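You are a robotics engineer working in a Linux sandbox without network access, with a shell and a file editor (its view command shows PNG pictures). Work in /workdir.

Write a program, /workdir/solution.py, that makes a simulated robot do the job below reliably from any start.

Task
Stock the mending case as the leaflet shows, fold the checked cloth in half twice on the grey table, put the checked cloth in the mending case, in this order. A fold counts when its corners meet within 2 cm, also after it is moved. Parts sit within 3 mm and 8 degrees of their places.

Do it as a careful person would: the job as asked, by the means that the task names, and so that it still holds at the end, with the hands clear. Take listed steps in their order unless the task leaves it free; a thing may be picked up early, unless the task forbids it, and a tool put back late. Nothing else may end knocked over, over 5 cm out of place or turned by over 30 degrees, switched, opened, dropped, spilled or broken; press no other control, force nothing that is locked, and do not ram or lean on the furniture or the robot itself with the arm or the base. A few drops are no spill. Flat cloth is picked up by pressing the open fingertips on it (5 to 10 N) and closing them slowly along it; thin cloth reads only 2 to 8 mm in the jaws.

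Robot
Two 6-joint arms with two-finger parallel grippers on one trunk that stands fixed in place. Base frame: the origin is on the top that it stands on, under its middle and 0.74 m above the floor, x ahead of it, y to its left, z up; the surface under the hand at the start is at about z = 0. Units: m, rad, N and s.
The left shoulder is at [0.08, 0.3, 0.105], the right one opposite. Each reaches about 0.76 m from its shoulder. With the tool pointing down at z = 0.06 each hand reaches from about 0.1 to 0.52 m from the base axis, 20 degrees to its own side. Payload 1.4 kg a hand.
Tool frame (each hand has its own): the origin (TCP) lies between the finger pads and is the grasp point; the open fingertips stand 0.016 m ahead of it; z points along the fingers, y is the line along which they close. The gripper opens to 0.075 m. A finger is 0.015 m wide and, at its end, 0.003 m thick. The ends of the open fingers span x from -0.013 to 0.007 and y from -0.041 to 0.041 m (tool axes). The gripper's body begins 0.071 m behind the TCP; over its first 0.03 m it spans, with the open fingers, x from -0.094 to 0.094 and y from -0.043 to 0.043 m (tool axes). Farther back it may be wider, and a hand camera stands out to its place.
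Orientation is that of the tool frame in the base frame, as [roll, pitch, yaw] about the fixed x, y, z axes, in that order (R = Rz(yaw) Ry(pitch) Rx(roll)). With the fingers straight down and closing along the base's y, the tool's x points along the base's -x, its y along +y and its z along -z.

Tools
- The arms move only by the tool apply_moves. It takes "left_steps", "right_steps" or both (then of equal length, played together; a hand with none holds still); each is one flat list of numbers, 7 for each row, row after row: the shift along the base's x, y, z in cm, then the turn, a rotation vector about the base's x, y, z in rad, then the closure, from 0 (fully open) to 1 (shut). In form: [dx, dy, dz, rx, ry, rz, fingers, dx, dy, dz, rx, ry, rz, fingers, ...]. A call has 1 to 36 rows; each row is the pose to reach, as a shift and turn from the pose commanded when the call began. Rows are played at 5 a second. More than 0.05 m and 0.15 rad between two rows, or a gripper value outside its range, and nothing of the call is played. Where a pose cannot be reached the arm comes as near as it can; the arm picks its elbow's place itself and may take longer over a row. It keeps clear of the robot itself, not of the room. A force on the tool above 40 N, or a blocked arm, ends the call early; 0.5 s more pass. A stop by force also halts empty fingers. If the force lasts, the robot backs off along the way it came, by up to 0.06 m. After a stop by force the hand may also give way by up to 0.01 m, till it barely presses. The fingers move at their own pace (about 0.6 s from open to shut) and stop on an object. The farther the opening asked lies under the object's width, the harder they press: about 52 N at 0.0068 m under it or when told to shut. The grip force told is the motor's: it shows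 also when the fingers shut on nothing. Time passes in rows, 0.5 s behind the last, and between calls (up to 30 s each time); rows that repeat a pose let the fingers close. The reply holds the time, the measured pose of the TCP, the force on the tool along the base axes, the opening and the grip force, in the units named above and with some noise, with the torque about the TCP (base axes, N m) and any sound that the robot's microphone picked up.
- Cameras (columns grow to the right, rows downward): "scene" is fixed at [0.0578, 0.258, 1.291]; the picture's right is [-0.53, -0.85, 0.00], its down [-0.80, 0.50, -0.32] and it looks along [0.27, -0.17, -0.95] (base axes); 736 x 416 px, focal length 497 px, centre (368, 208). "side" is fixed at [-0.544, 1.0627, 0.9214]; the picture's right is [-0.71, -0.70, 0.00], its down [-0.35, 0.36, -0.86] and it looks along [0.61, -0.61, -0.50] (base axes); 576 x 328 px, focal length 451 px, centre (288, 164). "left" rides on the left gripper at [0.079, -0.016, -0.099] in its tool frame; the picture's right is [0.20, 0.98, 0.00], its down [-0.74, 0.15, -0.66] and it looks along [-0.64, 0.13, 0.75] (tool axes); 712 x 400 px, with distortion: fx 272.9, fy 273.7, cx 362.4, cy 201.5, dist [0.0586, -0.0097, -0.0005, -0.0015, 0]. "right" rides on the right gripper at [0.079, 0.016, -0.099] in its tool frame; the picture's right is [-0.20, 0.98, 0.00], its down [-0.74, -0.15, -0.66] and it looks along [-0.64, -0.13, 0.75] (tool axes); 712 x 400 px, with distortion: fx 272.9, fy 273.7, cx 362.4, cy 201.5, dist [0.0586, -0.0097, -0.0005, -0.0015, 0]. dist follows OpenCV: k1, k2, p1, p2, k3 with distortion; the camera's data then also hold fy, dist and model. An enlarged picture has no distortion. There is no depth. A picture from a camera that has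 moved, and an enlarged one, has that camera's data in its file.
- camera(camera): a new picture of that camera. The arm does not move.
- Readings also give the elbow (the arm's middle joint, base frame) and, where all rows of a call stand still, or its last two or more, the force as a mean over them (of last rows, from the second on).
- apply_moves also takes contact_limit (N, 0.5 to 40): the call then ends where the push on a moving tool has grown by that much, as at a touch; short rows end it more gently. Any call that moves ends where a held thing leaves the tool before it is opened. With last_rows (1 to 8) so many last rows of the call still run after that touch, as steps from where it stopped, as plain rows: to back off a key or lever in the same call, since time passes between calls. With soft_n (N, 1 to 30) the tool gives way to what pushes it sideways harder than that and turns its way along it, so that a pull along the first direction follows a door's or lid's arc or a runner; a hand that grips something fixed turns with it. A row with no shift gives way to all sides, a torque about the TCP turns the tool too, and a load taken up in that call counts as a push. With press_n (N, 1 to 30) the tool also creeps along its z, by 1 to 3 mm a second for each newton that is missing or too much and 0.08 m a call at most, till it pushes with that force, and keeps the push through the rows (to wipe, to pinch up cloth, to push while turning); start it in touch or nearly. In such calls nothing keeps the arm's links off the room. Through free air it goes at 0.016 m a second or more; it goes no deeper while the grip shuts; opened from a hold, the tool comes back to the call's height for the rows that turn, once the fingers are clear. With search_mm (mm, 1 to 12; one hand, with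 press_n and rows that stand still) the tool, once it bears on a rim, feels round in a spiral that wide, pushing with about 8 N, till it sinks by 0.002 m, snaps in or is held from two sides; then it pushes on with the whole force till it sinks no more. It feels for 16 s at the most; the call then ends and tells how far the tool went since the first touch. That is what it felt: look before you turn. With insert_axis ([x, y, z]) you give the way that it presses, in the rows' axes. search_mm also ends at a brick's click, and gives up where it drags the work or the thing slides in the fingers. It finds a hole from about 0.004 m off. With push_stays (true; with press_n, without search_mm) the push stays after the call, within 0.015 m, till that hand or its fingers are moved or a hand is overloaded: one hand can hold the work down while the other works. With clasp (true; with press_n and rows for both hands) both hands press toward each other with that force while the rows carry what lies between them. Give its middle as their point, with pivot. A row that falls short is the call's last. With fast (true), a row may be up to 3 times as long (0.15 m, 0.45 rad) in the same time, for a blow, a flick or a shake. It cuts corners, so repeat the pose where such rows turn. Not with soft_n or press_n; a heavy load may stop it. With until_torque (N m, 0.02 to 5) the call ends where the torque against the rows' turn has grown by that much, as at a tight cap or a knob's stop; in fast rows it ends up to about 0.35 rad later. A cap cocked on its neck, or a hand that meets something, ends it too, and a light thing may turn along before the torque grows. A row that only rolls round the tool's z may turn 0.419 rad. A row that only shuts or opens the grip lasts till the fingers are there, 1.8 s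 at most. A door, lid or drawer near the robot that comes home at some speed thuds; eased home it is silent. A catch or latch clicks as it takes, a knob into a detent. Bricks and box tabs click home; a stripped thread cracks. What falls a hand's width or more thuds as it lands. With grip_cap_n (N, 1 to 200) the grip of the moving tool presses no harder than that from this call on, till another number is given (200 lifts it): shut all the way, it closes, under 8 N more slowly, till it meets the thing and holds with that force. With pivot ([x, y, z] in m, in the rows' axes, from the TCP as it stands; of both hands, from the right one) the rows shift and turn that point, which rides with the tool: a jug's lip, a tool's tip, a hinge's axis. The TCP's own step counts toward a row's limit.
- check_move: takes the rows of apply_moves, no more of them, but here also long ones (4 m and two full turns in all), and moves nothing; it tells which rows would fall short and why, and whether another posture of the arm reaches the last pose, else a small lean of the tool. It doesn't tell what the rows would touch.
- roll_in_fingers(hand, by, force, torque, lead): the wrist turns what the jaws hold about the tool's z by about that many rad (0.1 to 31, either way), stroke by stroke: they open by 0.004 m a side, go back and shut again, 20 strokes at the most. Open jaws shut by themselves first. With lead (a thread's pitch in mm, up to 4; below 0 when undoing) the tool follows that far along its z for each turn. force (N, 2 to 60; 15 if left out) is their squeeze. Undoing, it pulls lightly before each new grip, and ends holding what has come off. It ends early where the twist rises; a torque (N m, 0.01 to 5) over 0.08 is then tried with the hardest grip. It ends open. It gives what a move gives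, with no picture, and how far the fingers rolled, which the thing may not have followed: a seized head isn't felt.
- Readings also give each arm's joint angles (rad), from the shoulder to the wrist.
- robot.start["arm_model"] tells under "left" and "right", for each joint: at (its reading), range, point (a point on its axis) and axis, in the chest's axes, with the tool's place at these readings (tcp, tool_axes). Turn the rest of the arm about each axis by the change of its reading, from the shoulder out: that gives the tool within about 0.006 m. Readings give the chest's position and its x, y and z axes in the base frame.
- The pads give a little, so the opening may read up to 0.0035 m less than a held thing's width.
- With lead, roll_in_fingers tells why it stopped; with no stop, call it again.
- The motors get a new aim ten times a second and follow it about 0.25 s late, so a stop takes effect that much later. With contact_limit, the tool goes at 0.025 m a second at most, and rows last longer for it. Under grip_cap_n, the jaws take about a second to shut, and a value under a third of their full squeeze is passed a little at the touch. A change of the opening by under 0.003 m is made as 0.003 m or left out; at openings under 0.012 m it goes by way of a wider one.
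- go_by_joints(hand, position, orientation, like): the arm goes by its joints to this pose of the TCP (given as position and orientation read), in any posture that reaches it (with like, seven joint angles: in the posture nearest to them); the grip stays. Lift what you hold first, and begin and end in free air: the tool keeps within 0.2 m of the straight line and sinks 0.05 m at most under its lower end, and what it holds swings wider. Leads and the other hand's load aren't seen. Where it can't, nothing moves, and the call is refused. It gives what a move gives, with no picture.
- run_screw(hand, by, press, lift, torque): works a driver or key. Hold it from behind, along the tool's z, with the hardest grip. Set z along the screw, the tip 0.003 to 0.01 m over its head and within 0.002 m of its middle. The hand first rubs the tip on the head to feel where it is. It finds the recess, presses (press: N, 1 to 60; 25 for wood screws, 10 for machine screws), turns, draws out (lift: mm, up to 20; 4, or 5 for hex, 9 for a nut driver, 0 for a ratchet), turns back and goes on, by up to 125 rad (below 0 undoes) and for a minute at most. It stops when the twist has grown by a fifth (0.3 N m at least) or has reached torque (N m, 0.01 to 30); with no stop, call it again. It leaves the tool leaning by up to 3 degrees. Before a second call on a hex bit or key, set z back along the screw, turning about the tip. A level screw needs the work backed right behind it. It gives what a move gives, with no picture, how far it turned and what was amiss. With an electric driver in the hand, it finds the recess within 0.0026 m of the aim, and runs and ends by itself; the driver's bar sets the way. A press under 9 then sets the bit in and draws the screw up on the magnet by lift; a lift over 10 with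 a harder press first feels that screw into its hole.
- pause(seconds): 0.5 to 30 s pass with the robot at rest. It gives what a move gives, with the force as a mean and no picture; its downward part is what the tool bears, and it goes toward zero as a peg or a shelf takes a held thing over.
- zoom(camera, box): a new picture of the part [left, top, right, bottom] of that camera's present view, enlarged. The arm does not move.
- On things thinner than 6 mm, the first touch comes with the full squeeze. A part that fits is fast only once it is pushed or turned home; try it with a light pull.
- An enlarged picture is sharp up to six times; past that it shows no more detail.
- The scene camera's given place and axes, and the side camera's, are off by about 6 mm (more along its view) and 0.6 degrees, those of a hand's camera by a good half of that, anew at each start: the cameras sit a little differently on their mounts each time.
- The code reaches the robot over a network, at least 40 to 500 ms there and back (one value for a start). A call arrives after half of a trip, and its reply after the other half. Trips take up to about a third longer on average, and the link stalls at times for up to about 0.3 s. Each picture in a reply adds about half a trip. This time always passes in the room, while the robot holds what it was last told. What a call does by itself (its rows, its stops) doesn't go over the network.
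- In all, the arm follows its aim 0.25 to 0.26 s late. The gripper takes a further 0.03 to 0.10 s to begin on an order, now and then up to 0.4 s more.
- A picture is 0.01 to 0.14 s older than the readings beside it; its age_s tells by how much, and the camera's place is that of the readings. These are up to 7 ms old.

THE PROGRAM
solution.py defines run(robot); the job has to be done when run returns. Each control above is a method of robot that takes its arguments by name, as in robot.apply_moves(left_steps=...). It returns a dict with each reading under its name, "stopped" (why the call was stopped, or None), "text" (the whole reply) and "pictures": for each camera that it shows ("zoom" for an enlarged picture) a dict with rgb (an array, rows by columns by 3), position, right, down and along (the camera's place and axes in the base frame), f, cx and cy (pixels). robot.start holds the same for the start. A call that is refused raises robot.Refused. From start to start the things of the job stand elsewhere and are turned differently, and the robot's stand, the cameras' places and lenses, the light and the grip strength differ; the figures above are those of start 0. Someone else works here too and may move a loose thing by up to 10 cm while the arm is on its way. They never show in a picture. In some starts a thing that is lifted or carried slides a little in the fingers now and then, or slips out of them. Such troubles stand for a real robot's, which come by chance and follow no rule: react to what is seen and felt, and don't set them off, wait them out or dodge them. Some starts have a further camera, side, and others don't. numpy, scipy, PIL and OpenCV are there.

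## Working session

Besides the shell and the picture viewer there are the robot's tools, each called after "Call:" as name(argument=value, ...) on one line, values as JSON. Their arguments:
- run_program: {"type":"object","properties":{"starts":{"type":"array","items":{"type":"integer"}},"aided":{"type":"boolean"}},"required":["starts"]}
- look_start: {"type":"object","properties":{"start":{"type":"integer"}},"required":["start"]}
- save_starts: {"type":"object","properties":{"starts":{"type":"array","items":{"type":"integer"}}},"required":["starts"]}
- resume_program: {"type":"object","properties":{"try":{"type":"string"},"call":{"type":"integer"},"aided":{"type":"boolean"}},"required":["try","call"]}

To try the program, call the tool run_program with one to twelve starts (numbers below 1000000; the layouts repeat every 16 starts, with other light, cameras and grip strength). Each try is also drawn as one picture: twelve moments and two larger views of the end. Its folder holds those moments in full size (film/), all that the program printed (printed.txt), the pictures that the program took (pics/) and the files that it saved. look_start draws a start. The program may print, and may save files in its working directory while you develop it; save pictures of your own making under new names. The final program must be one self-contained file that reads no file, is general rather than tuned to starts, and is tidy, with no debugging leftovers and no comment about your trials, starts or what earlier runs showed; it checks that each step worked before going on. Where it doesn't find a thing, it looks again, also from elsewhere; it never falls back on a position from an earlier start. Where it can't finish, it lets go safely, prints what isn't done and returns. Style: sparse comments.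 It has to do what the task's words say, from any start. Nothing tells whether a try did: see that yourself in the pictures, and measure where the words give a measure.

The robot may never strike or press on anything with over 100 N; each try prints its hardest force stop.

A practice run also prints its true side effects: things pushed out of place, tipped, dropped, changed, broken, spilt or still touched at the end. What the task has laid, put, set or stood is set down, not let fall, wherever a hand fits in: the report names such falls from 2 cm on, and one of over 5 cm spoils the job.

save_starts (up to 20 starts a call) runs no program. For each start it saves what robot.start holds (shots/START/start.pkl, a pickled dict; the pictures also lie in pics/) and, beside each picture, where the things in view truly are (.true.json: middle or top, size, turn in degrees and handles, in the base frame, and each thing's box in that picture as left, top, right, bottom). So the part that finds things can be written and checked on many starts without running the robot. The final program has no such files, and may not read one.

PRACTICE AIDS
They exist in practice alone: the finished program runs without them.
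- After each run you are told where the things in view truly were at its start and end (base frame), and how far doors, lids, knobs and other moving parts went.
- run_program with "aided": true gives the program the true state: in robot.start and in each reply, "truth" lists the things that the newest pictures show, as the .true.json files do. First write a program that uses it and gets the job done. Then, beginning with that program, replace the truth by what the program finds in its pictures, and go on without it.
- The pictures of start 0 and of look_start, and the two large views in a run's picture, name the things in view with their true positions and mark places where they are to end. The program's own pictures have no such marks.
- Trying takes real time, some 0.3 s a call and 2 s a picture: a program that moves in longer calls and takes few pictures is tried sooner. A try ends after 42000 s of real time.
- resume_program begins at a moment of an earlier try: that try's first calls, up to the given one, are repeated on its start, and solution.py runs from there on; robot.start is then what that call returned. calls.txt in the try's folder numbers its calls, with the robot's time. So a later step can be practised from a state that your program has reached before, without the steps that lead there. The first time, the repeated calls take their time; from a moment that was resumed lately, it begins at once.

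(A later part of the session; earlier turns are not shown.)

```bash
cd /workdir; python3 f18.py 184; python3 f13.py 184; python3 t116.py 184; sed -n '/STATE ready2/,$p' runs/184_start405/log.txt | grep "now\|GAP\|NOTE\|TROUB\|splays\|corner" | cut -c1-150 | head -50; python3 t117.py; python3 t118.py >/dev/null; python3 t120.py > /dev/null; python3 t121.py 184
```

```text
184/109  3-0:-11,0   c0-t:16,-31  g2.2 n1 h0:-2,-22,12  h3:-7,-31,17  L:13,40,12  l -9 o:4,6,10     -6,0,12     F:2,1,8      -4,-1,8    M11 13
184/13   3-0:-12,1   c0-t:14,-30  g2.0 n1 h0:-2,-10,7   h3:-3,-27,18  L:18,37,13  l -6 o:6,19,13    -6,1,17     F:-2,5,8     -8,-1,10   M12 12
184/414  3-0:-14,4   c0-t:21,-26  g2.9 n1 h0:-1,-5,10   h3:-2,-19,21  L:8,36,14   l-26 o:2,11,18    -6,-1,11    F:-4,3,12    -6,-3,10   M15 15
184/45   3-0:-13,0   c0-t:14,-30  g2.6 n1 h0:4,-14,9    h3:-2,-30,16  L:9,34,12   l -9 o:6,10,12    -2,0,16     F:6,3,12     -2,-2,14   M17 22
184/415  3-0:-12,-5  c0-t:19,-25  g2.7 n1 h0:-1,-9,10   h3:-1,-24,19  L:10,36,14  l-23 o:-2,10,15   -4,4,22     F:-6,0,15    -7,0,14    M17 17
184/404  3-0:-10,-4  c0-t:10,-29  g2.0 n1 h0:-2,-20,11  h3:-7,-29,19  L:14,40,14  l -7 o:-2,7,10    -10,-1,14   F:-6,2,8     -10,-4,10  M18 18
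184/403  3-0:-10,8   c0-t:13,-34  g2.5 n1 h0:1,-19,10   h3:0,-33,16   L:22,38,14  l -7 o:16,10,18   -2,2,18     F:12,4,12    -4,0,12    M18 18
184/410  3-0:-13,1   c0-t:14,-30  g2.5 n1 h0:-2,-10,7   h3:-6,-18,19  L:17,36,15  l -9 o:-3,8,9     -16,6,7     F:-6,-4,5    -16,2,2    M19 17
184/0    3-0:-14,-2  c0-t:19,-23  g2.9 n1 h0:0,-15,11   h3:1,-25,18   L:14,34,8   l-20 o:10,14,21   -10,6,25    F:-3,12,14   -14,2,14   M23 23
184/406  3-0:-15,-4  c0-t:20,-27  g2.5 n1 h0:9,-11,12   h3:8,-13,11   L:11,33,12  l-24 o:6,0,24     -8,2,24     F:-1,-13,18  -15,-6,5   M24 22
184/401  3-0:-12,0   c0-t:14,-32  g2.0 n1 h0:6,-13,11   h3:-3,-19,-10 L:14,40,12  l -8 o:8,14,25    6,23,8      F:-3,0,17    -4,22,6    M25 24
184_start405 no fold
11 mean [-0.9  1.2 11.9] [-8.1  0.7  9.4] [-2.5 -0.8  0.4] sd [5.5 6.  3.8] [4.7 6.9 3.7] [1.7 1.6 0.3] M 10 12 14 16 17 17 18 19 22 23 24
11 mean [ 1.9 -0.3 12.5] [-5.8  5.   8.9] [-2.4  1.2  0.5] sd [5.3 5.5 3.1] [5.2 5.9 2.6] [2.6 1.3 0.3] M 12 12 15 16 17 17 17 21 22 22 23
soft fail 0.42, with shift (3, -1) 0.40
184/410  towed 1,2,2          true 4,2,1,0,-1,-15,-5          L17 o -3,-16   F -6,-16   M19
184/0    towed -6,-2,-1       true 0,-4,0,2,4,-11,-4          L14 o 10,-10   F -3,-14   M23
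184/406  towed -3,-1,4        true 0,0,3,1,0,-14,0            L11 o 6,-8     F -1,-15   M24
184/404  towed 6,0,1          true 1,0,1,0,0,-13,-6           L14 o -2,-10   F -6,-10   M18
184/415  towed -10,4,-1       true 0,0,0,-1,0,-14,5           L10 o -2,-4    F -6,-7    M17
184/13   towed -2,-3,1        true 0,-2,0,0,0,-12,-4          L18 o 6,-6     F -2,-8    M12
184/414  towed 3,0,2          true 0,0,1,0,0,-16,-4           L8 o 2,-6     F -4,-6    M15
184/401  towed 8,0,7,-1       true 3,1,6,0,0,0,-16,-4         L14 o 8,6      F -3,-4    M25
184/109  towed 5,1,3          true 2,0,5,-2,0,-15,-7          L13 o 4,-6     F 2,-4     M11
184/45   towed 3,-1,4,0       true 0,0,2,0,-3,2,-14,-4        L9 o 6,-2     F 6,-2     M17
184/403  towed 1,-4,2         true 1,0,0,5,-1,-13,-7          L22 o 16,-2    F 12,-4    M18
168 277s     view 36 scene see_corners
169 277s     view 37 left see_corners
169 277s  corner l see_corners
170 277s     view 38 right see_corners
170 277s  corner r see_corners 0:2,-1,1 3:-10,-1,4
170 277s  NOTE width 154.7
174 286s  now pressed 431,104,1 107,24,1 102,29,4 418,103,3 | 369,242,3 406,127,2
178 287s  now loaded 430,104,1 107,24,1 102,29,4 420,101,3 | 366,241,2 402,126,1
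180 291s  now shut 403,100,1 116,27,1 110,32,4 406,106,23 | 353,238,3 393,126,2
183 296s  GAP 2.8 3.2
185 297s  NOTE behind 0.0
186 297s  now checked 398,101,29 116,27,1 111,32,4 398,105,53 | 357,232,45 389,128,35
187 299s  NOTE aside -14.0 0.2069
188 299s  now lift 399,104,90 140,26,1 135,31,4 398,107,115 | 356,233,86 391,131,97
191 301s  TROUBLE the right arm fell short [('persist', 2541), ('fold_twice', 2428), ('fold', 2420), ('make', 2233), ('go', 2016), ('carry', 1345), ('
242 386s  splays 0.6 0.55
252 403s     view 55 scene see_corners
253 403s     view 56 left see_corners
253 403s  corner l see_corners
254 403s     view 57 right see_corners
254 403s  corner r see_corners 0:-1,-6,1 3:-3,-5,8
254 403s  NOTE width 127.8
258 412s  now pressed 385,94,1 127,21,1 121,25,4 375,96,8 | 375,240,2 370,126,3
262 414s  now loaded 384,94,1 127,21,1 121,25,4 374,96,8 | 372,240,2 368,125,3
264 418s  now shut 380,98,14 127,22,1 121,26,4 367,105,4 | 363,237,3 356,122,3
267 422s  GAP 0.0 2.8
269 424s  NOTE behind 0.0
270 424s  now checked 370,91,37 127,22,1 121,26,4 359,101,26 | 361,232,37 352,121,31
274 430s  now open 375,98,23 127,22,1 121,26,4 363,105,12 | 374,235,49 355,124,17
277 433s     view 63 scene see_corners
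278 433s     view 64 left see_corners
278 433s  corner l see_corners
278 433s  NOTE width 134.8
281 438s  now pressed 375,98,23 127,22,1 121,26,4 363,105,13 | 375,241,3 355,124,17
284 439s  now loaded 375,98,23 127,22,1 121,26,4 363,105,13 | 372,239,2 355,124,17
286 443s  now shut 375,98,23 127,22,1 121,26,4 363,105,13 | 377,241,1 355,124,17
288 447s  GAP 0.0 2.8
290 449s  NOTE behind 0.0138
291 449s  now checked 369,91,32 127,22,1 121,26,4 358,100,22 | 366,233,37 351,120,27
295 456s  now open 375,98,24 127,22,1 121,26,4 363,106,14 | 373,237,48 355,124,18
298 458s     view 68 scene see_corners
299 458s     view 69 left see_corners
299 458s  corner l see_corners
299 458s  NOTE width 132.1
302 464s  now pressed 375,97,25 127,22,1 121,26,4 363,105,14 | 373,242,3 355,124,18
305 465s  now loaded 375,97,25 127,22,1 121,26,4 363,105,14 | 371,240,2 355,124,18
307 469s  now shut 375,97,25 127,22,1 121,26,4 363,105,14 | 376,243,1 355,124,18
309 473s  GAP 0.0 2.8
311 474s  NOTE behind 0.0092
312 474s  now checked 371,94,37 127,22,1 121,26,4 359,102,26 | 367,238,36 352,122,30
137
{'n': <class 'int'>, 'camera': <class 'str'>, 'focal': <class 'float'>, 'centre': <class 'numpy.ndarray'>, 'frame': <class 'numpy.ndarray'>, 'cast': <class 'numpy.ndarray'>, 'screens': <class 'list'>, 'truth': <class 'list'>, 'who': <class 'list'>, 'case': <class 'numpy.ndarray'>, 'table': <class 'numpy.ndarray'>, 'leaflet': <class 'numpy.ndarray'>, 'tool': <class 'numpy.ndarray'>, 'mount': <class 'numpy.ndarray'>, 'gap': <class 'float'>, 'read': <class 'numpy.ndarray'>, 'held': <class 'NoneType'>, 'parts': <class 'list'>, 'file': <class 'str'>}
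```

View /workdir/v/a.png

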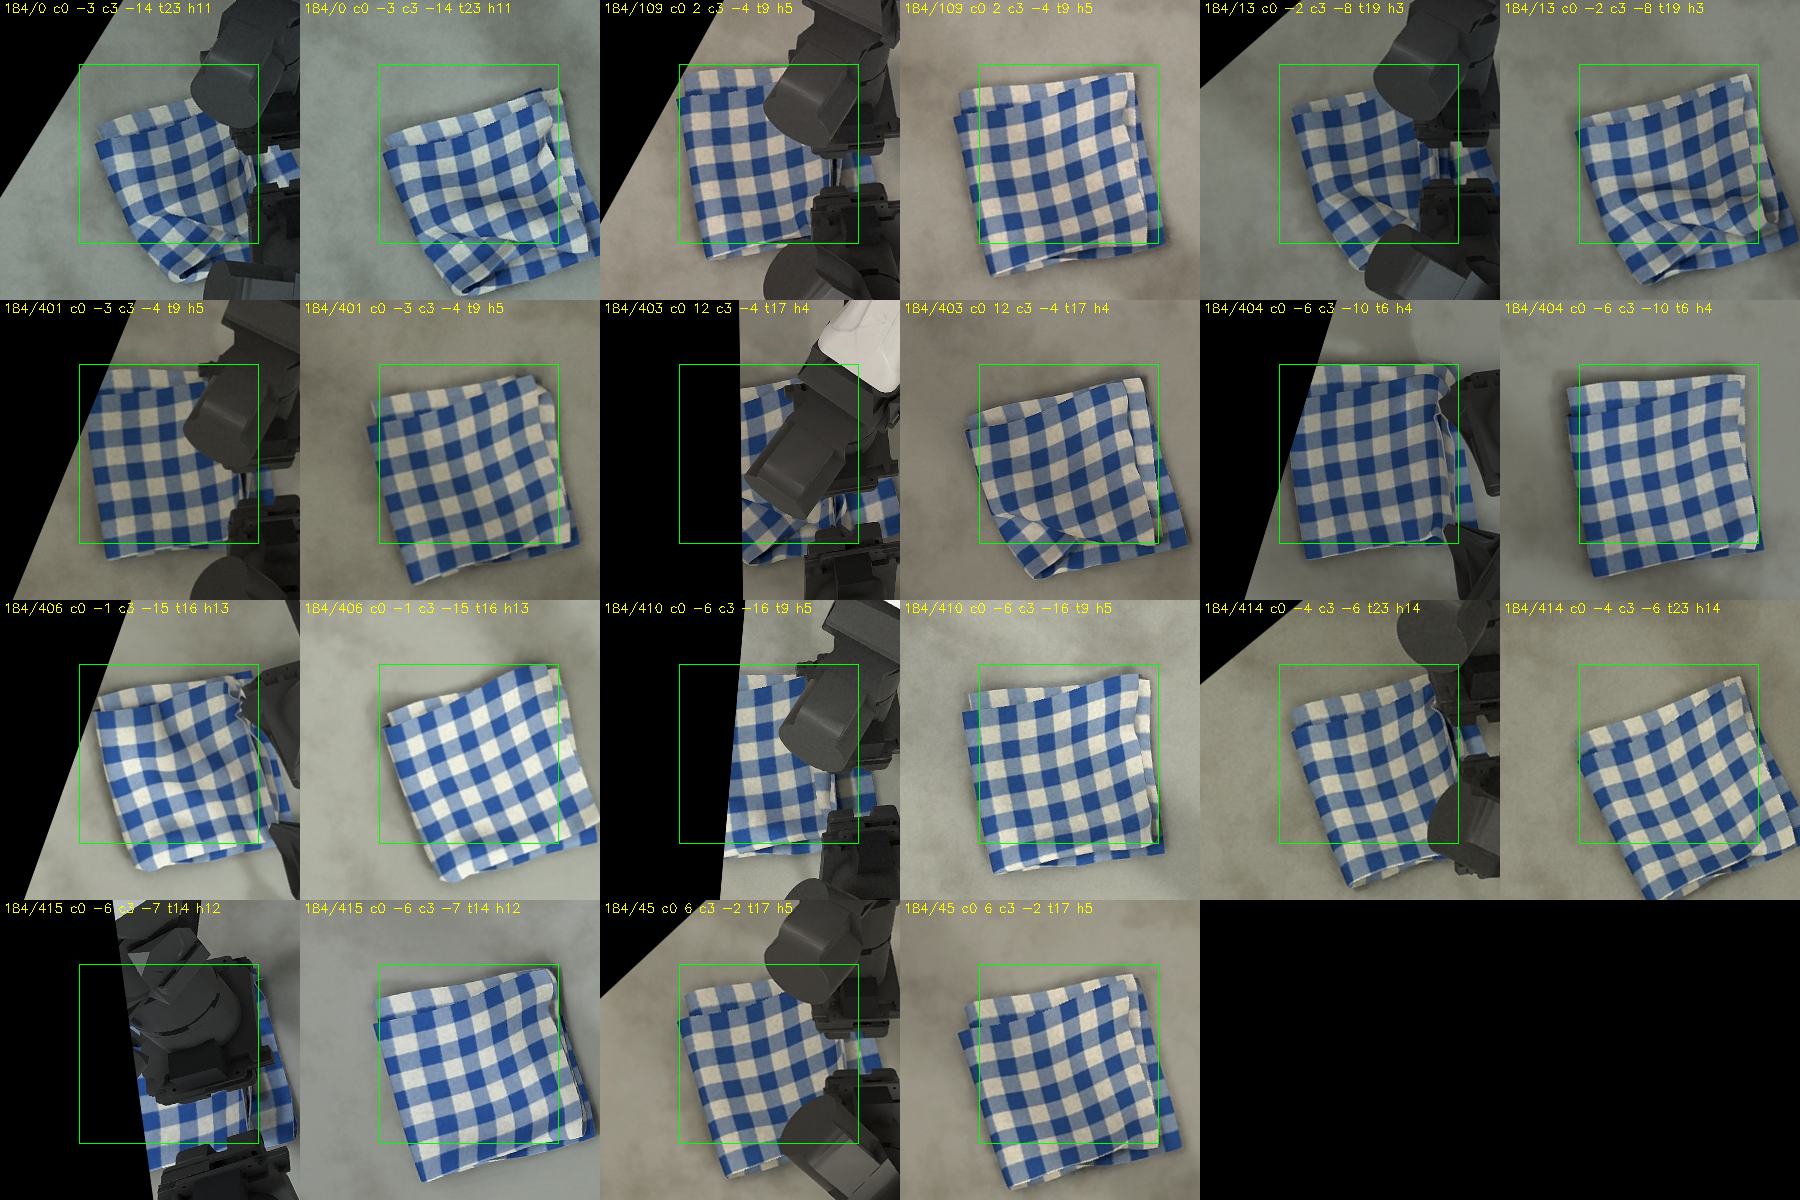

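```bash
cd /workdir && cat > t125.py <<'E'
import f18,numpy as np,sys
np.set_printoptions(precision=1,suppress=True,linewidth=200)
D=f18.load(sys.argv[1])
for key in ('fold','end'):
    E=np.array([d[key] for d in D if d[key] is not None and d['end'] is not None]); E=E[np.abs(E).max((1,2))<45]
    M=lambda E:np.linalg.norm(E[:,:,None]-E[:,None],axis=-1).max((1,2))
    ok=lambda E:round(100*(M(E)<=20).mean())
    print(key,len(E),'median',np.median(E,0).ravel(),'\n sd',E.std(0).ravel()); print(' now',ok(E),'xy',ok(E*[1,1,0]),'z*.6',ok(E*[1,1,.6]))
    P=np.linalg.norm(E[:,:,None]-E[:,None],axis=-1); print(' pairs>20 (0,3,2,1)\n',(P>20).mean(0)*100)
    print(' ring',100*(np.max([P[:,0,1],P[:,1,2],P[:,2,3],P[:,3,0]],0)<=20).mean())
    F=E.copy(); F[:,2:,:2]=0; print(' no 1-2 spread',ok(F))
    F=E.copy(); F[:,:,:2]-=np.median(E,0)[:,:2]; print(' all centred',ok(F))
    F=E.copy(); F[:,:2,:2]-=E[:,:2,:2].mean(1,keepdims=True); print(' no common',ok(F))
    F=E.copy(); F[:,:2,0]-=E[:,:2,0].mean(1,keepdims=True); print(' no common x',ok(F))
    F=E.copy(); F[:,:2,:2]=E[:,:2,:2].mean(1,keepdims=True); print(' no split',ok(F))
    best=max((np.mean(1/(1+np.exp((M(E+np.array([[x,y,0],[x,y,0],[0,0,0],[0,0,0]]))-20)/1.5))),x,y) for x in range(-8,9) for y in range(-8,9)); print(' best shift',best,np.mean(1/(1+np.exp((M(E)-20)/1.5))))
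E
python3 t125.py '16[45]|17|18'
```

```text
fold 124 median [ 0.   1.5 10.5 -5.5 -1.   9.  -3.   0.   0.5  3.   0.  -0.5] 
 sd [8.3 5.9 2.6 8.3 4.6 3.3 1.6 1.7 0.3 1.6 1.7 0.3]
 now 69 xy 80 z*.6 79
 pairs>20 (0,3,2,1)
 [[ 0.   8.9 12.1 15.3]
 [ 8.9  0.   9.7 14.5]
 [12.1  9.7  0.   0. ]
 [15.3 14.5  0.   0. ]]
 ring 75.0
 no 1-2 spread 79
 all centred 77
 no common 90
 no common x 85
 no split 81
 best shift (np.float64(0.6808419508925179), 1, -1) 0.6780742359735211
end 124 median [ 0.5 -3.8 11.   2.5  3.5  9.   1.5  3.   0.5 -1.5 -3.  -0.5] 
 sd [6.6 8.2 2.7 5.3 8.1 3.1 1.6 2.1 0.4 1.6 2.1 0.4]
 now 66 xy 79 z*.6 75
 pairs>20 (0,3,2,1)
 [[ 0.   7.3 16.1 12.9]
 [ 7.3  0.   8.9 13.7]
 [16.1  8.9  0.   0. ]
 [12.9 13.7  0.   0. ]]
 ring 78.2258064516129
 no 1-2 spread 77
 all centred 74
 no common 91
 no common x 73
 no split 79
 best shift (np.float64(0.6549125754684725), 0, 2) 0.6425505538687496
```

```bash
cd /workdir && python3 vw.py "dev_look:r:0:.3,.15,.45 dev_look:r:1:.3,.15,.45 dev_look:r:3:.3,.15,.45 dev_step:r:0:.3,.15,.45 dev_step:r:1:.3,.05,.45 dev_step:r:2:.25,.05,.45" 184/{0,406,401,415,414,45,109,13}
```

```text
(no output)
```

View /workdir/v/a.png

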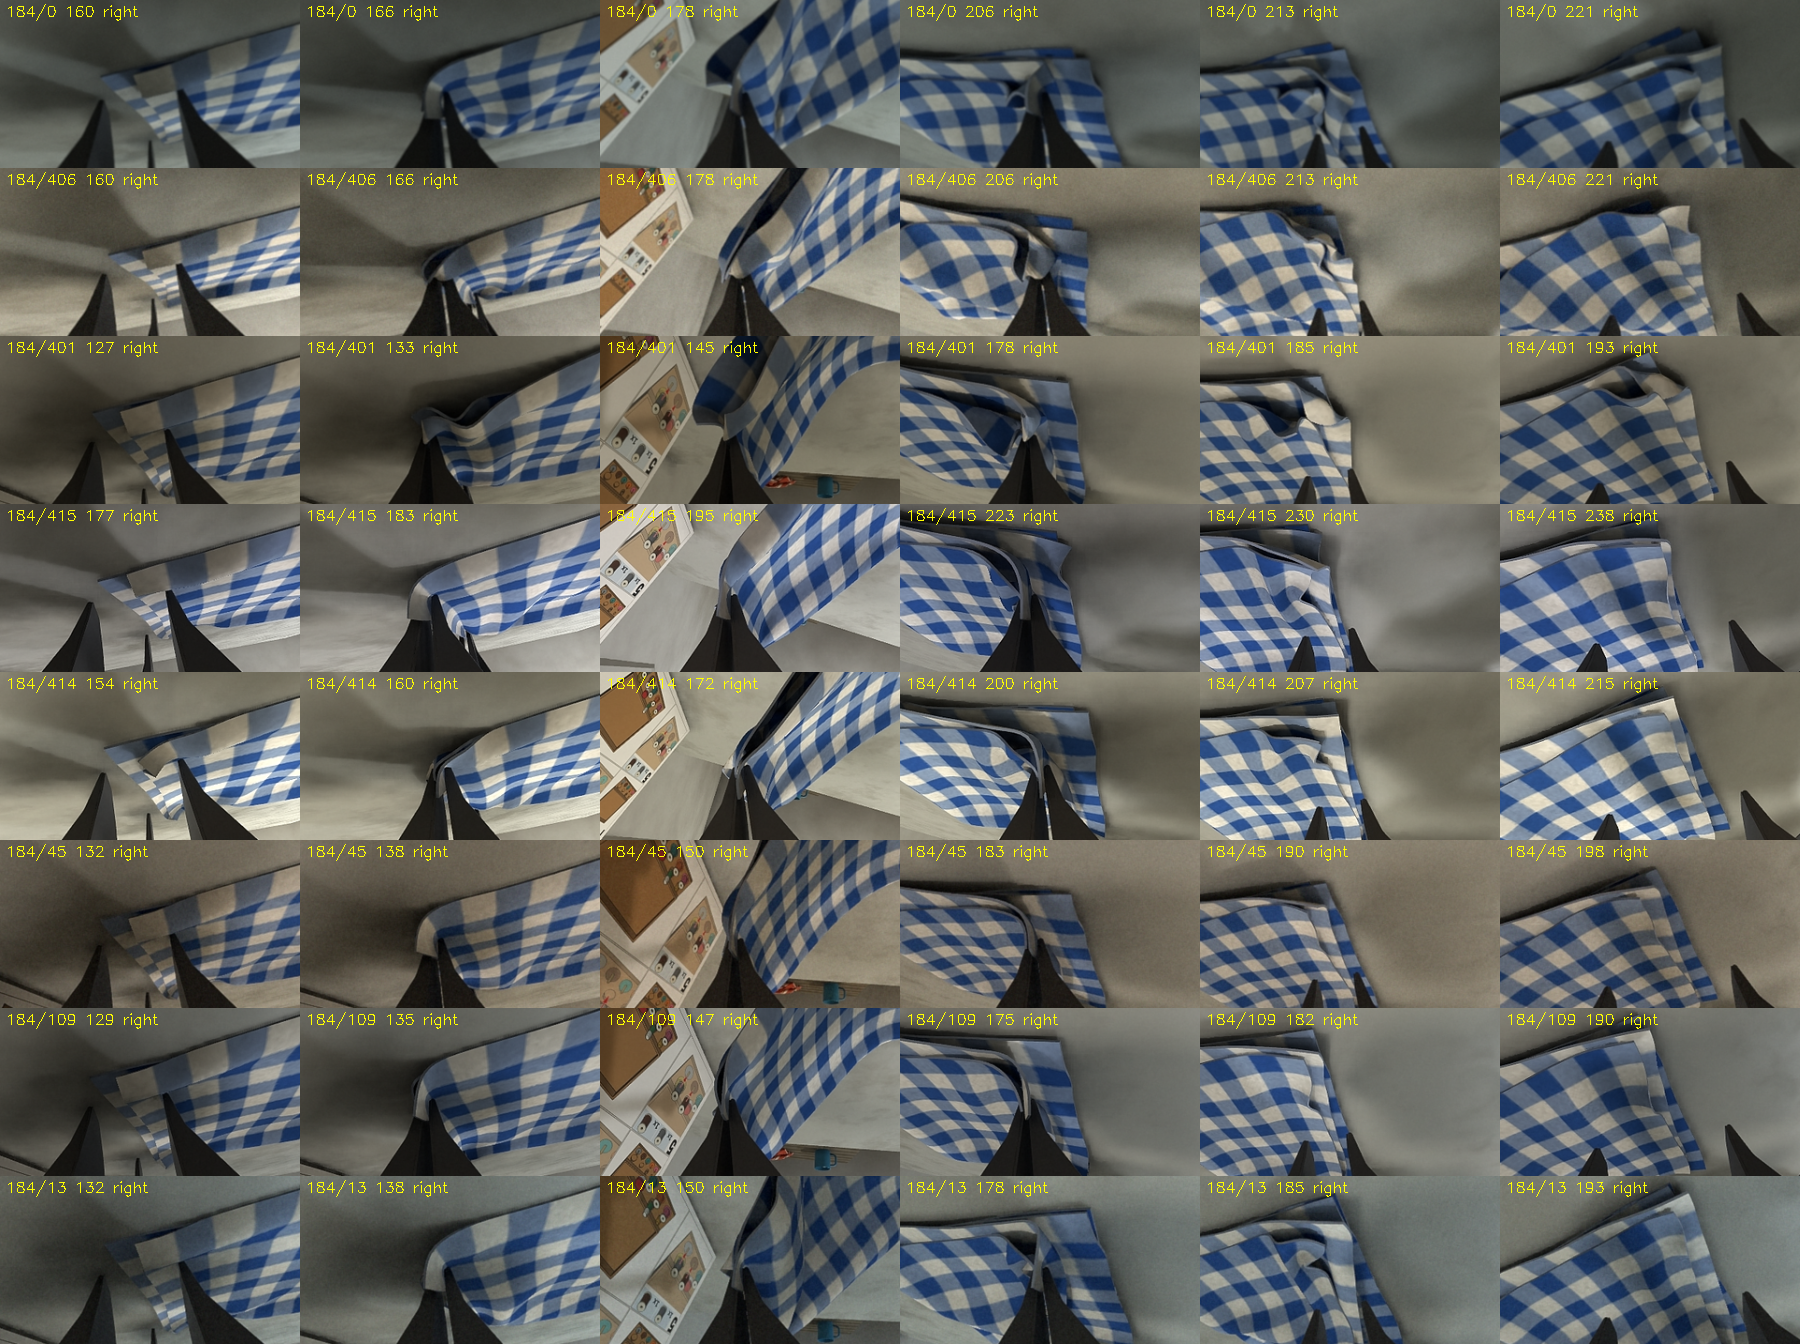

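```bash
cd /workdir && cat > t126.py <<'E'
import f18,numpy as np,sys,re
from scipy.stats import spearmanr
np.set_printoptions(precision=2,suppress=True,linewidth=200)
M=lambda d:np.linalg.norm(d[:,None]-d[None],axis=-1).max()
R=[];G=[]
for d in f18.load(sys.argv[1]):
    N=d['N']
    if len(d['gap'])>1 or 'shut' not in N: continue
    p=N['pressed'][0]; s=N['shut'][0]; dn=N['down'][-1]
    if np.linalg.norm(p[0]-p[1])<320: continue
    u=(p[0]-p[1])[:2]; u/=np.linalg.norm(u); Q=np.eye(3); Q[:2,:2]=[u,[-u[1],u[0]]]
    a=Q@(p[0]-p[5]); b=Q@(p[3]-p[5]); m=Q@(s[5]-p[5]); drag=(Q@(s[1]-p[1]))[0]
    R.append((a[0],-a[1],b[0],-b[1],p[3][2],p[5][2],*m,drag,float(d['gap'][0][1]),*(Q@(s[0]-s[5])),*(Q@(s[3]-s[5])),d['fold'][0][2],d['fold'][1][2],M(d['fold']))); G.append(d['name'])
R=np.array(R); nm='d0 i0 d3 i3 z3 tz mx my mz drag gap s0x s0y s0z s3x s3y s3z F0z F3z M'.split()
print(len(R)); C=spearmanr(R)[0]
print(' '*22,[nm[k] for k in (11,13,16,17,18,19)])
for n,c,mu,sd in zip(nm,C,np.median(R,0),R.std(0)): print('%5s %6.1f %5.1f'%(n,mu,sd),c[[11,13,16,17,18,19]])
print(' '*8,*['%4s'%n for n in nm])
for i in np.argsort(R[:,16])[:26]: print('%8s'%G[i],*['%4.0f'%x if k!=10 else '%4.1f'%x for k,x in enumerate(R[i])])
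for k in (0,1,2,3,6,7,13,16):
    print(nm[k],[(round(R[q,k].mean(),1).item(),round((R[q,-1]>19).mean(),2).item()) for q in np.array_split(np.argsort(R[:,k]),6)])
E
python3 t126.py '1[678]'
```

```text
151
                       ['s0x', 's0z', 's3z', 'F0z', 'F3z', 'M']
   d0   12.1   1.9 [ 0.17 -0.02  0.2  -0.23 -0.2   0.08]
   i0   30.4   2.5 [ 0.06  0.26 -0.25  0.26  0.22  0.02]
   d3   -0.6   2.8 [-0.09 -0.09  0.22 -0.2  -0.09 -0.02]
   i3   30.0   3.6 [ 0.09  0.15 -0.37  0.1   0.24 -0.  ]
   z3    3.0   1.0 [-0.03  0.04  0.28  0.02 -0.22  0.01]
   tz    2.0   1.0 [-0.09 -0.15 -0.34  0.05  0.14 -0.13]
   mx  -17.8   2.3 [-0.29 -0.03  0.41 -0.03  0.19 -0.08]
   my    3.1   1.4 [ 0.11 -0.16 -0.14 -0.1  -0.05  0.07]
   mz    0.0   0.5 [-0.13 -0.29 -0.05 -0.09 -0.06  0.14]
 drag    3.2   2.0 [-0.03 -0.08  0.21 -0.08  0.08  0.13]
  gap    2.7   0.4 [ 0.2  -0.06 -0.17 -0.27 -0.13  0.2 ]
  s0x    5.9   3.1 [ 1.    0.18 -0.25  0.16 -0.05  0.19]
  s0y  -17.1   4.9 [-0.47 -0.07  0.52  0.05 -0.07 -0.19]
  s0z   11.0   3.6 [ 0.18  1.    0.14  0.1  -0.05 -0.15]
  s3x    9.1   3.2 [ 0.42  0.01 -0.36  0.3   0.41  0.01]
  s3y  -28.4   4.5 [-0.07 -0.26  0.31 -0.08 -0.34  0.19]
  s3z   16.0   5.6 [-0.25  0.14  1.   -0.07 -0.3  -0.19]
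  F0z   11.0   2.5 [ 0.16  0.1  -0.07  1.    0.37  0.01]
  F3z    9.0   3.2 [-0.05 -0.05 -0.3   0.37  1.   -0.02]
    M   15.7   6.0 [ 0.19 -0.15 -0.19  0.01 -0.02  1.  ]
           d0   i0   d3   i3   z3   tz   mx   my   mz drag  gap  s0x  s0y  s0z  s3x  s3y  s3z  F0z  F3z    M
  173/13   11   32   -4   38    3    3  -21    3    1    1  3.0   -0  -32   -3   16  -31   -3    9   10   21
 176/429   11   31   -3   28    3    2  -19    6    2    6  2.6    3  -25   -3    8  -22   -2    9   13   28
  171/29   10   32   -5   33    2    3  -22    3    1    5  3.1    4  -21   11    5  -26   -1    6    8   12
  173/77   14   12   13   25    1    1  -19    3    1    0  3.2    3   -8   -1   13  -19    1   12    9   32
 165/328   16   30    4   33    1    2  -20    5    0    6  2.9    5  -23    6    9  -34    1    7   13   27
 184/401   12   33    0   32    3    1  -18    7    2    8  2.0    8  -25   -2   -6  -19    1   17    6   25
  164/29    9   31   -5   32    3    3  -21    5    1    2  2.7    5  -22   12    9  -24    2   16    7   17
  171/45   11   33   -3   33    3    2  -19    2    0    1  2.9    7  -22   15   10  -24    4   19   10   20
 164/125   10   31   -4   30    4    2  -19    3    1    2  2.6    8  -15    8   12  -24    4   12   10   16
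 175/409   12   29    6   35    3    3  -18    1    0    2  3.2   12  -21    7   11  -31    6    8    7   17
 164/109   14   30    5   21    4    2  -15    3    0    4  2.5    5  -11   10    7  -19    7   10   18   22
 160/173   12   31   -1   28    3    2  -20    2    1    1  2.5   13  -15    4   15  -17    7   14   10   16
 177/509   14   29    1   30    2    2  -19    7    1    6  2.7    9  -18    5   10  -22    8    8   10   36
 175/462   12   27   -3   28    2    2  -20    5    0    2  3.0   17  -21    5   13  -27    8   12    9   21
 174/324    9   38   -5   40    1    5  -19    2    0    1  2.6    9  -21   12   14  -36    8   10   10   14
 160/189   13   31    2   32    3    2  -13    3    2    3  1.9    8  -28   -3   13  -35    9   12   14   24
   178/6   15   30    1   29    3    1  -16    5    0    7  3.2   13  -21   11   13  -26    9    8   13   19
 165/323   13   33   -0   33    3    2  -18    3    1    3  3.4   16  -19   11   12  -31   10   10   12   22
 180/410   14   30    1   28    3    1  -18    5    1    2  3.4    7  -19   13    6  -14   10   10   11   29
 181/405   14   32    1   35    2    1  -17    2    0    5  3.2    8  -25   12    9  -32   10   10   11   15
 175/408   14   31    1   29    3    1  -16    4    1    4  2.6    4  -15   11    9  -25   10   12   12   16
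  173/29   10   32   -7   43    1    3  -18    3    0    1  2.3    6  -18   10   14  -33   11   10    4   18
   161/6   12   30   -2   33    1    3  -18    5    0    3  2.0    8  -19   13   12  -31   11    9    8   11
   164/2    7   35   -8   33    3    5  -20    3    0    2  2.8    5  -22   14    8  -34   11   12   11   14
 176/443   12   30   -4   32    1    3  -19    3    1    2  2.9    8  -17   11   11  -31   11   12   10   15
  161/45   11   34   -2   35    3    2  -20    2    0    5  1.9   12  -21   13   10  -22   11   16    8   23
d0 [(9.0, 0.23), (11.1, 0.4), (11.8, 0.12), (12.4, 0.28), (13.1, 0.24), (14.5, 0.48)]
i0 [(27.1, 0.35), (29.2, 0.16), (30.0, 0.4), (30.8, 0.24), (31.8, 0.2), (33.8, 0.4)]
d3 [(-4.9, 0.42), (-2.3, 0.28), (-1.1, 0.2), (-0.1, 0.16), (0.9, 0.28), (3.0, 0.4)]
i3 [(24.9, 0.23), (28.1, 0.44), (29.3, 0.28), (30.6, 0.12), (32.4, 0.32), (35.3, 0.36)]
mx [(-20.6, 0.35), (-18.9, 0.4), (-18.0, 0.32), (-17.1, 0.16), (-15.9, 0.2), (-13.5, 0.32)]
my [(1.5, 0.23), (2.3, 0.36), (2.8, 0.24), (3.4, 0.2), (4.1, 0.2), (5.7, 0.52)]
s0z [(4.8, 0.54), (9.7, 0.24), (10.9, 0.2), (11.8, 0.16), (12.8, 0.2), (14.4, 0.4)]
s3z [(6.3, 0.5), (12.8, 0.36), (15.5, 0.16), (17.4, 0.08), (19.7, 0.28), (22.7, 0.36)]
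```

```bash
cd /workdir && cat > t127.py <<'E'
from devlib import *
import f18,re
from scipy.stats import spearmanr
K,R,Yv,names,A=pickle.load(open('v/pull3.pkl','rb'))
ims=[]; sel=[i for i,d in enumerate(K) if d['name']>='178' and d['n']==1]
def feat(d):
    N=d['N']; p=N['pressed'][0]; s=N['shut'][0]
    u=(p[0]-p[1])[:2]; u/=np.linalg.norm(u); Q=np.eye(3); Q[:2,:2]=[u,[-u[1],u[0]]]
    return (Q@(s[4]-p[4]))[0],(Q@(p[4]-p[0]))[1],(Q@(p[3]-p[0]))[1],(Q@(p[2]-p[1]))[1],d['gap'][0]
sel.sort(key=lambda i:feat(K[i])[1]-feat(K[i])[2]/2)
for i in sel:
    d=K[i]; V=runviews(d['name'].replace('/','_start'))
    m=[v for v in V if v['n']>d['view']['n'] and v['camera']=='scene' and 'survey' in v['who']][0]
    v=load(m); c=d['c']; s=.0016
    xs=np.arange(.21,-.09,-s)[:163]; ys=np.arange(-.03,.24,s)[:163]
    pts=(c+grid(xs,ys,[.003])).reshape(len(xs),len(ys),3).transpose(1,0,2)
    uv=v.project(pts).astype(np.float32); im=cv2.remap(bgr(v),uv[...,0],uv[...,1],cv2.INTER_LINEAR)
    cv2.putText(im,f"{d['name']} M{A[i,-1]:.0f}",(3,11),0,.4,(0,255,255),1); cv2.putText(im,"%.0f %.0f %.0f %.0f g%.1f"%feat(d),(3,158),0,.4,(0,255,255),1); ims.append(im)
while len(ims)%11: ims.append(ims[0]*0)
cv2.imwrite('v/a.png',np.vstack([np.hstack(ims[i:i+11]) for i in range(0,len(ims),11)]))
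E
python3 t127.py
```

```text
(no output)
```

View /workdir/v/a.png

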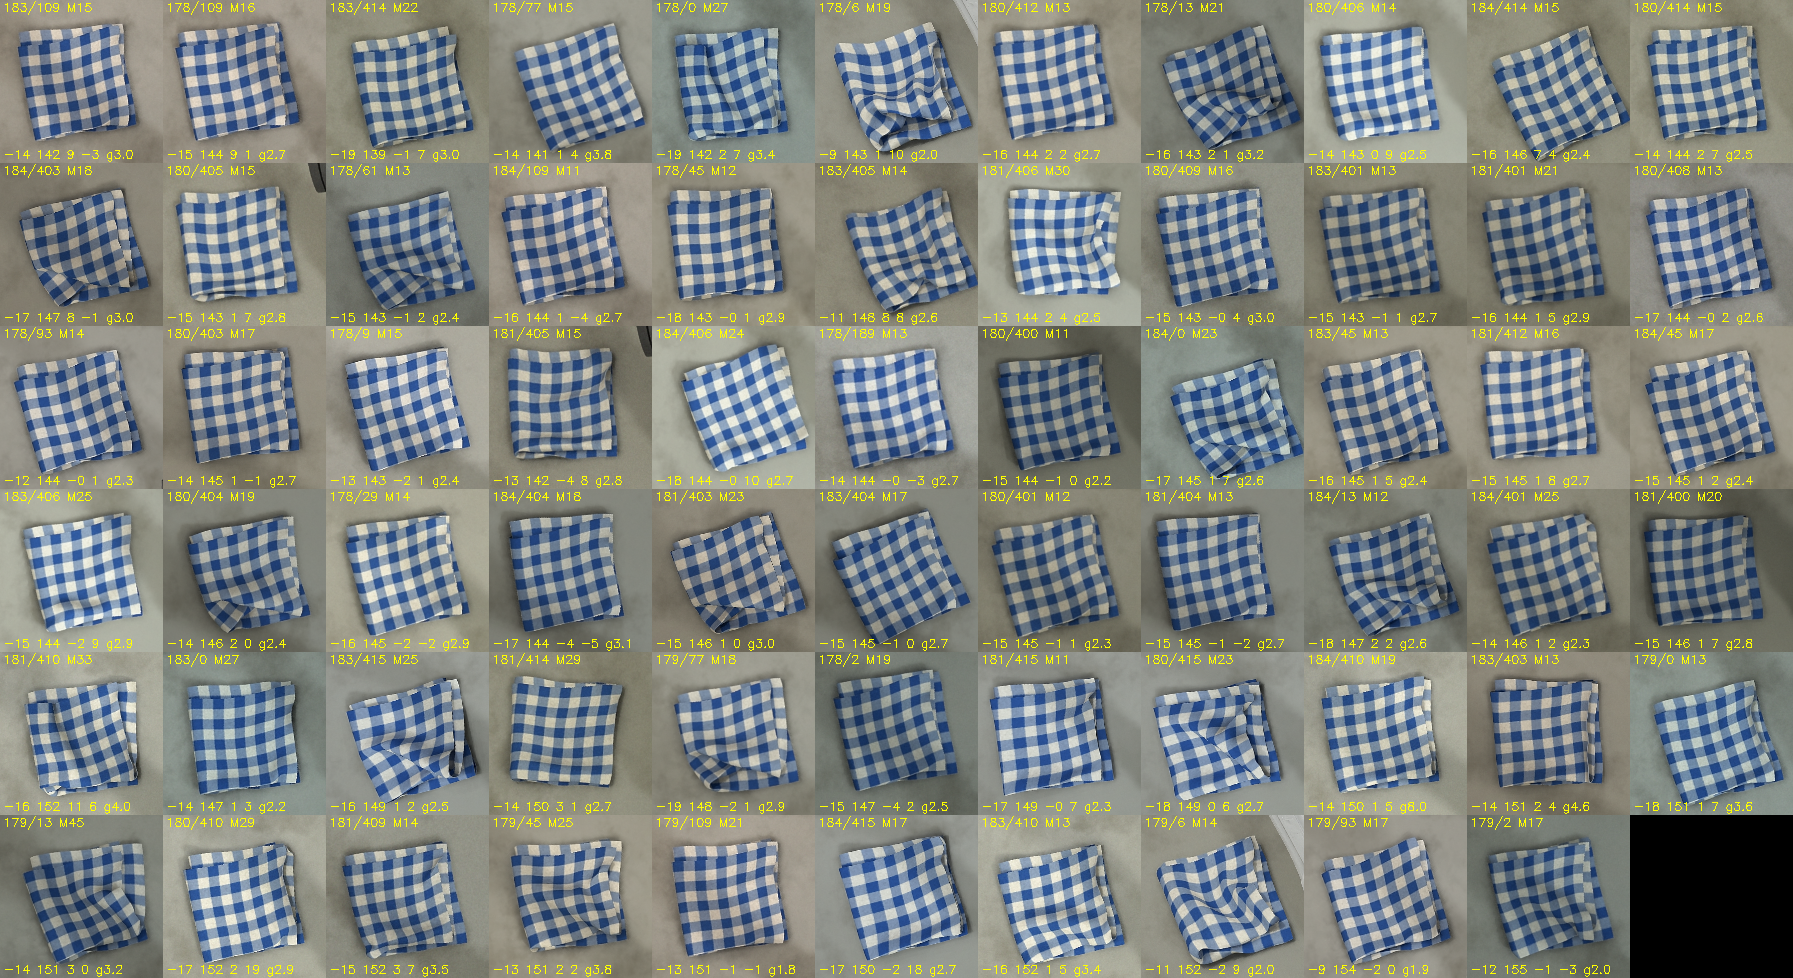

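```bash
cd /workdir && cat > t128.py <<'E'
import f18,numpy as np,sys,re
from scipy.stats import spearmanr
np.set_printoptions(precision=2,suppress=True,linewidth=200)
R=[];G=[]
for d in f18.load(sys.argv[1]):
    if len(d['gap'])>1: continue
    t=lambda k:int(re.findall(r'(\d+)s +now '+k,d['text'])[-1])
    s=d['text'][d['text'].index('now shut'):d['text'].index('now down')]
    F=np.median([float(x) for x in re.findall(r'move r .* gap \S+ (\S+)',s)])
    R.append((t('down')-t('shut'),F,float(d['gap'][0][1]),d['fold'][0][2],d['fold'][1][2])); G.append(d['name'])
R=np.array(R); print(spearmanr(R)[0]); g=np.array([x[:3] for x in G]); s=np.array([x[4:] for x in G])
for k in np.unique(g): print(k,(g==k).sum(),np.median(R[g==k],0))
for k in np.unique(s):
    if (s==k).sum()>3: print(k,R[s==k,3].round(),R[s==k,4].round(),np.median(R[s==k,1]))
for q in np.array_split(np.argsort(R[:,1]),6): print(R[q].mean(0))
E
python3 t128.py '1[678]'; sed -n '/now lift/,/TROUBLE/p' runs/184_start405/log.txt | cut -c1-260 | tail -4; grep -n "def leaning" -A22 src/5_robot.py; grep -n "    def play" -A42 src/5_robot.py
```

```text
[[ 1.   -0.1   0.09 -0.06 -0.16]
 [-0.1   1.   -0.57 -0.02 -0.06]
 [ 0.09 -0.57  1.   -0.29 -0.13]
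 [-0.06 -0.02 -0.29  1.    0.37]
 [-0.16 -0.06 -0.13  0.37  1.  ]]
160 11 [47.  13.9  2.5 11.   9.5]
161 7 [45.  51.9  2.2 11.5  8.5]
163 5 [42.   8.8  2.7 12.   8. ]
164 12 [46.   10.22  2.7  11.    7.75]
165 9 [48.  13.3  2.7 11.5 10.5]
171 11 [46.  10.4  2.9 10.  10. ]
173 4 [48.5  10.65  2.8   9.25  6.75]
174 3 [55.   10.55  2.7  10.5   7.5 ]
175 10 [44.   11.6   2.8  10.    8.25]
176 9 [52.  12.4  2.7 11.   8. ]
177 9 [47.  11.6  2.7 11.5  6.5]
178 12 [47.   31.75  2.25 10.25  9.5 ]
179 8 [47.5  11.4   2.75  9.75  8.  ]
180 12 [54.5  15.28  2.4  11.25 10.  ]
181 11 [55.   9.   2.9 10.   8. ]
183 11 [56.   9.8  2.7  9.   7. ]
184 11 [51.  11.9  2.5 12.5  9.5]
0 [ 9.  9.  6. 11.  8.  8. 14.] [ 7.  7.  2.  8.  7.  2. 14.] 7.65
109 [10. 10. 14.  8. 12.  8.] [10. 18. 14.  8.  8.  8.] 10.8
13 [12. 12.  6.  9. 10.  6.  8.] [ 6.  8. 10. 10.  8. -0. 10.] 11.3
2 [11. 12. 10. 12.] [10. 11. 10. 12.] 10.45
29 [16.  6. 10. 12.] [ 7.  8.  4. 12.] 11.5
401 [11. 10. 10. 17.] [10.  8. 10.  6.] 34.75
403 [14. 12. 11. 12.] [14. 10.  7. 12.] 9.850000000000001
404 [ 8. 12. 10.  8.] [ 8. 10. 14. 10.] 17.15
406 [11.  8.  9. 18.] [8. 4. 6. 5.] 11.875
410 [10. 10.  8.  5.] [11.  0.  6.  2.] 10.399999999999999
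414 [12. 10.  6. 12.] [ 9.  4. 11. 10.] 9.475000000000001
415 [12. 11.  7.  6. 15.] [ 8.  9.  7.  4. 14.] 9.850000000000001
45 [16. 11. 19.  5. 12.  4. 12. 12.] [ 8.  6. 10.  3. 10.  6. 10. 14.] 10.3
6 [ 6.  9.  9.  4.  8. 13.] [ 0.  8.  6. 10. 13. 11.] 13.975
61 [10. 12. 10.  6.] [8. 8. 8. 6.] 11.15
77 [10. 10. 12. 12.  6. 12.] [ 8.  2. 10.  9.  6. 12.] 31.574999999999996
9 [11. 11. 12. 10.] [11.  8. 12. 10.] 29.099999999999998
93 [12. 10. 10. 10. 14.] [10.  8. 14. 10.  8.] 11.5
[52.65  6.75  2.85 10.52  9.13]
[51.12  9.04  2.83 10.56  8.83]
[50.88 10.35  2.82 10.21  8.33]
[50.54 12.35  2.74 10.79  8.02]
[50.04 31.1   2.56 10.15  8.69]
[47.6  53.6   2.1  10.64  8.72]
190 299s     view 45 right dev_look
191 301s  move l 14  [381.6 249.3 119.5] F [-4.2, -1.8, -1.5] gap 0.0028 6.3 right hand out of reach, approached as far as the arm can: row 3 (row 3: the arm can't take that pose from this posture; short by 0.012 m and 0.035 rad)
191 301s  move r 14  [404.  123.8 107.8] F [2.9, 3.8, 0.4] gap 0.0032 14.2 right hand out of reach, approached as far as the arm can: row 3 (row 3: the arm can't take that pose from this posture; short by 0.012 m and 0.035 rad)
191 301s  TROUBLE the right arm fell short [('persist', 2541), ('fold_twice', 2428), ('fold', 2420), ('make', 2233), ('go', 2016), ('carry', 1345), ('play', 1336)]
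239:    def leaning(self, tools):
240-        """The poses, smoothly leant outward about the fingertips where they are out of reach."""
241-        leans, rows = np.arange(0, 1.2, .03), np.arange(len(tools))
242-        axes = np.cross(self.outward(tip(np.array(tools))), Z)
243-        needed = np.array([leans[self.reaches(swung(tool, np.outer(leans, axis)), .04).argmax()]
244-                           for tool, axis in zip(tools, axes)])
245-        needed = (needed - .05 * abs(rows[:, None] - rows)).max(1)
246-        return [swung(tool, lean * axis) for tool, lean, axis in zip(tools, needed, axes)]
247-
248-    def set_opening(self, opening, rows=2, **options):
249-        start = min(self.gap, OPEN) if self.opening < self.gap - .002 else self.opening
250-        openings = np.r_[np.linspace(start, opening, rows + 1)[1:], opening, opening]
251-        return self.follow([self.goal] * len(openings), openings, **options)
252-
253-    def retake_aim(self):
254-        """Command the present pose anew: pressing and stops leave the commanded one uncertain."""
255-        self.aim, self.halted = self.read_pose, False
256-        with suppress(Trouble):
257-            self.rig.call('go_by_joints', hand=self.side, position=self.read('position').tolist(),
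258-                          orientation=self.read('orientation').tolist(), like=self.read('joint angles').tolist())
259-
260-    def viewpoints(self, target, distances, count=400, margin=.02):
261-        """Free tool poses from which the camera has the target in front of the fingers."""
372:    def play(self, plans, **options):
373-        """Play poses and openings, given for each arm that moves."""
374-        ways = {arm: np.array([arm.goal, *tools]) for arm, (tools, _) in plans.items()}
375-        splits = 1 + np.max([strides(way, .045, .14) for way in ways.values()], 0).astype(int)
376-        rows, count = {}, splits.sum()
377-        for arm, (_, openings) in plans.items():
378-            tools = [tool for ends in zip(ways[arm], ways[arm][1:], splits) for tool in line(*ends[:2], 1, PI, ends[2])]
379-            if np.isnan(backward(arm.root, np.array(tools))).any():
380-                raise Trouble(f'the {arm.side} arm is too short')
381-            dev_room(arm, tools)  #D
382-            rows[arm] = arm.aim_for(tools), np.repeat(np.broadcast_to(arm.opening if openings is None else openings, len(splits)), splits)
383-        for some in np.array_split(np.arange(count), -(-count // 24)):
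384-            steps = {}
385-            for arm, (aims, openings) in rows.items():
386-                steps.update(arm.steps(aims[some], openings[some]))
387-            reply = self.call('apply_moves', **steps, **options)
388-            short, fault = 'out of reach' in reply['text'], None
389-            for arm, (aims, openings) in rows.items():
390-                arm.aim, arm.opening = aims[some[-1]], openings[some[-1]]
391-                if reply['stopped'] or short and norm(place(arm.aim) - place(arm.read_pose)) > .015:
392-                    arm.aim, arm.halted = arm.read_pose, True
393-                    fault = reply['stopped'] or f'the {arm.side} arm fell short'
394-            if fault:
395-                raise Stopped(fault)
396-
397-    def carry(self, ways, step=.012, opening=None):
398-        """Move the hands in step through their lists of poses."""
399-        rows = {arm: [arm.goal] for arm in ways}
400-        for stops in zip(*ways.values()):
401-            count = max(len(line(rows[arm][-1], stop, step, .07)) for arm, stop in zip(ways, stops))
402-            for arm, stop in zip(ways, stops):
403-                rows[arm] += line(rows[arm][-1], stop, 1, PI, count)
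404-        self.play({arm: (arm.leaning(tools[1:] + tools[-1:]), opening) for arm, tools in rows.items()})
405-
406-    def stand_aside(self, points, postures=RESTS):
407-        for arm in self.arms:
408-            with suppress(Trouble):
409-                arm.stand_aside(points, postures)
410-
411-    def look(self, points=None, covers=()):
412-        """A view from the scene camera with the robot and the covers masked out."""
413-        frame = self.scene.frame
414-        screens = outlines(frame, self.arms) + [apply(inverse(frame), cover) for cover in covers]
```

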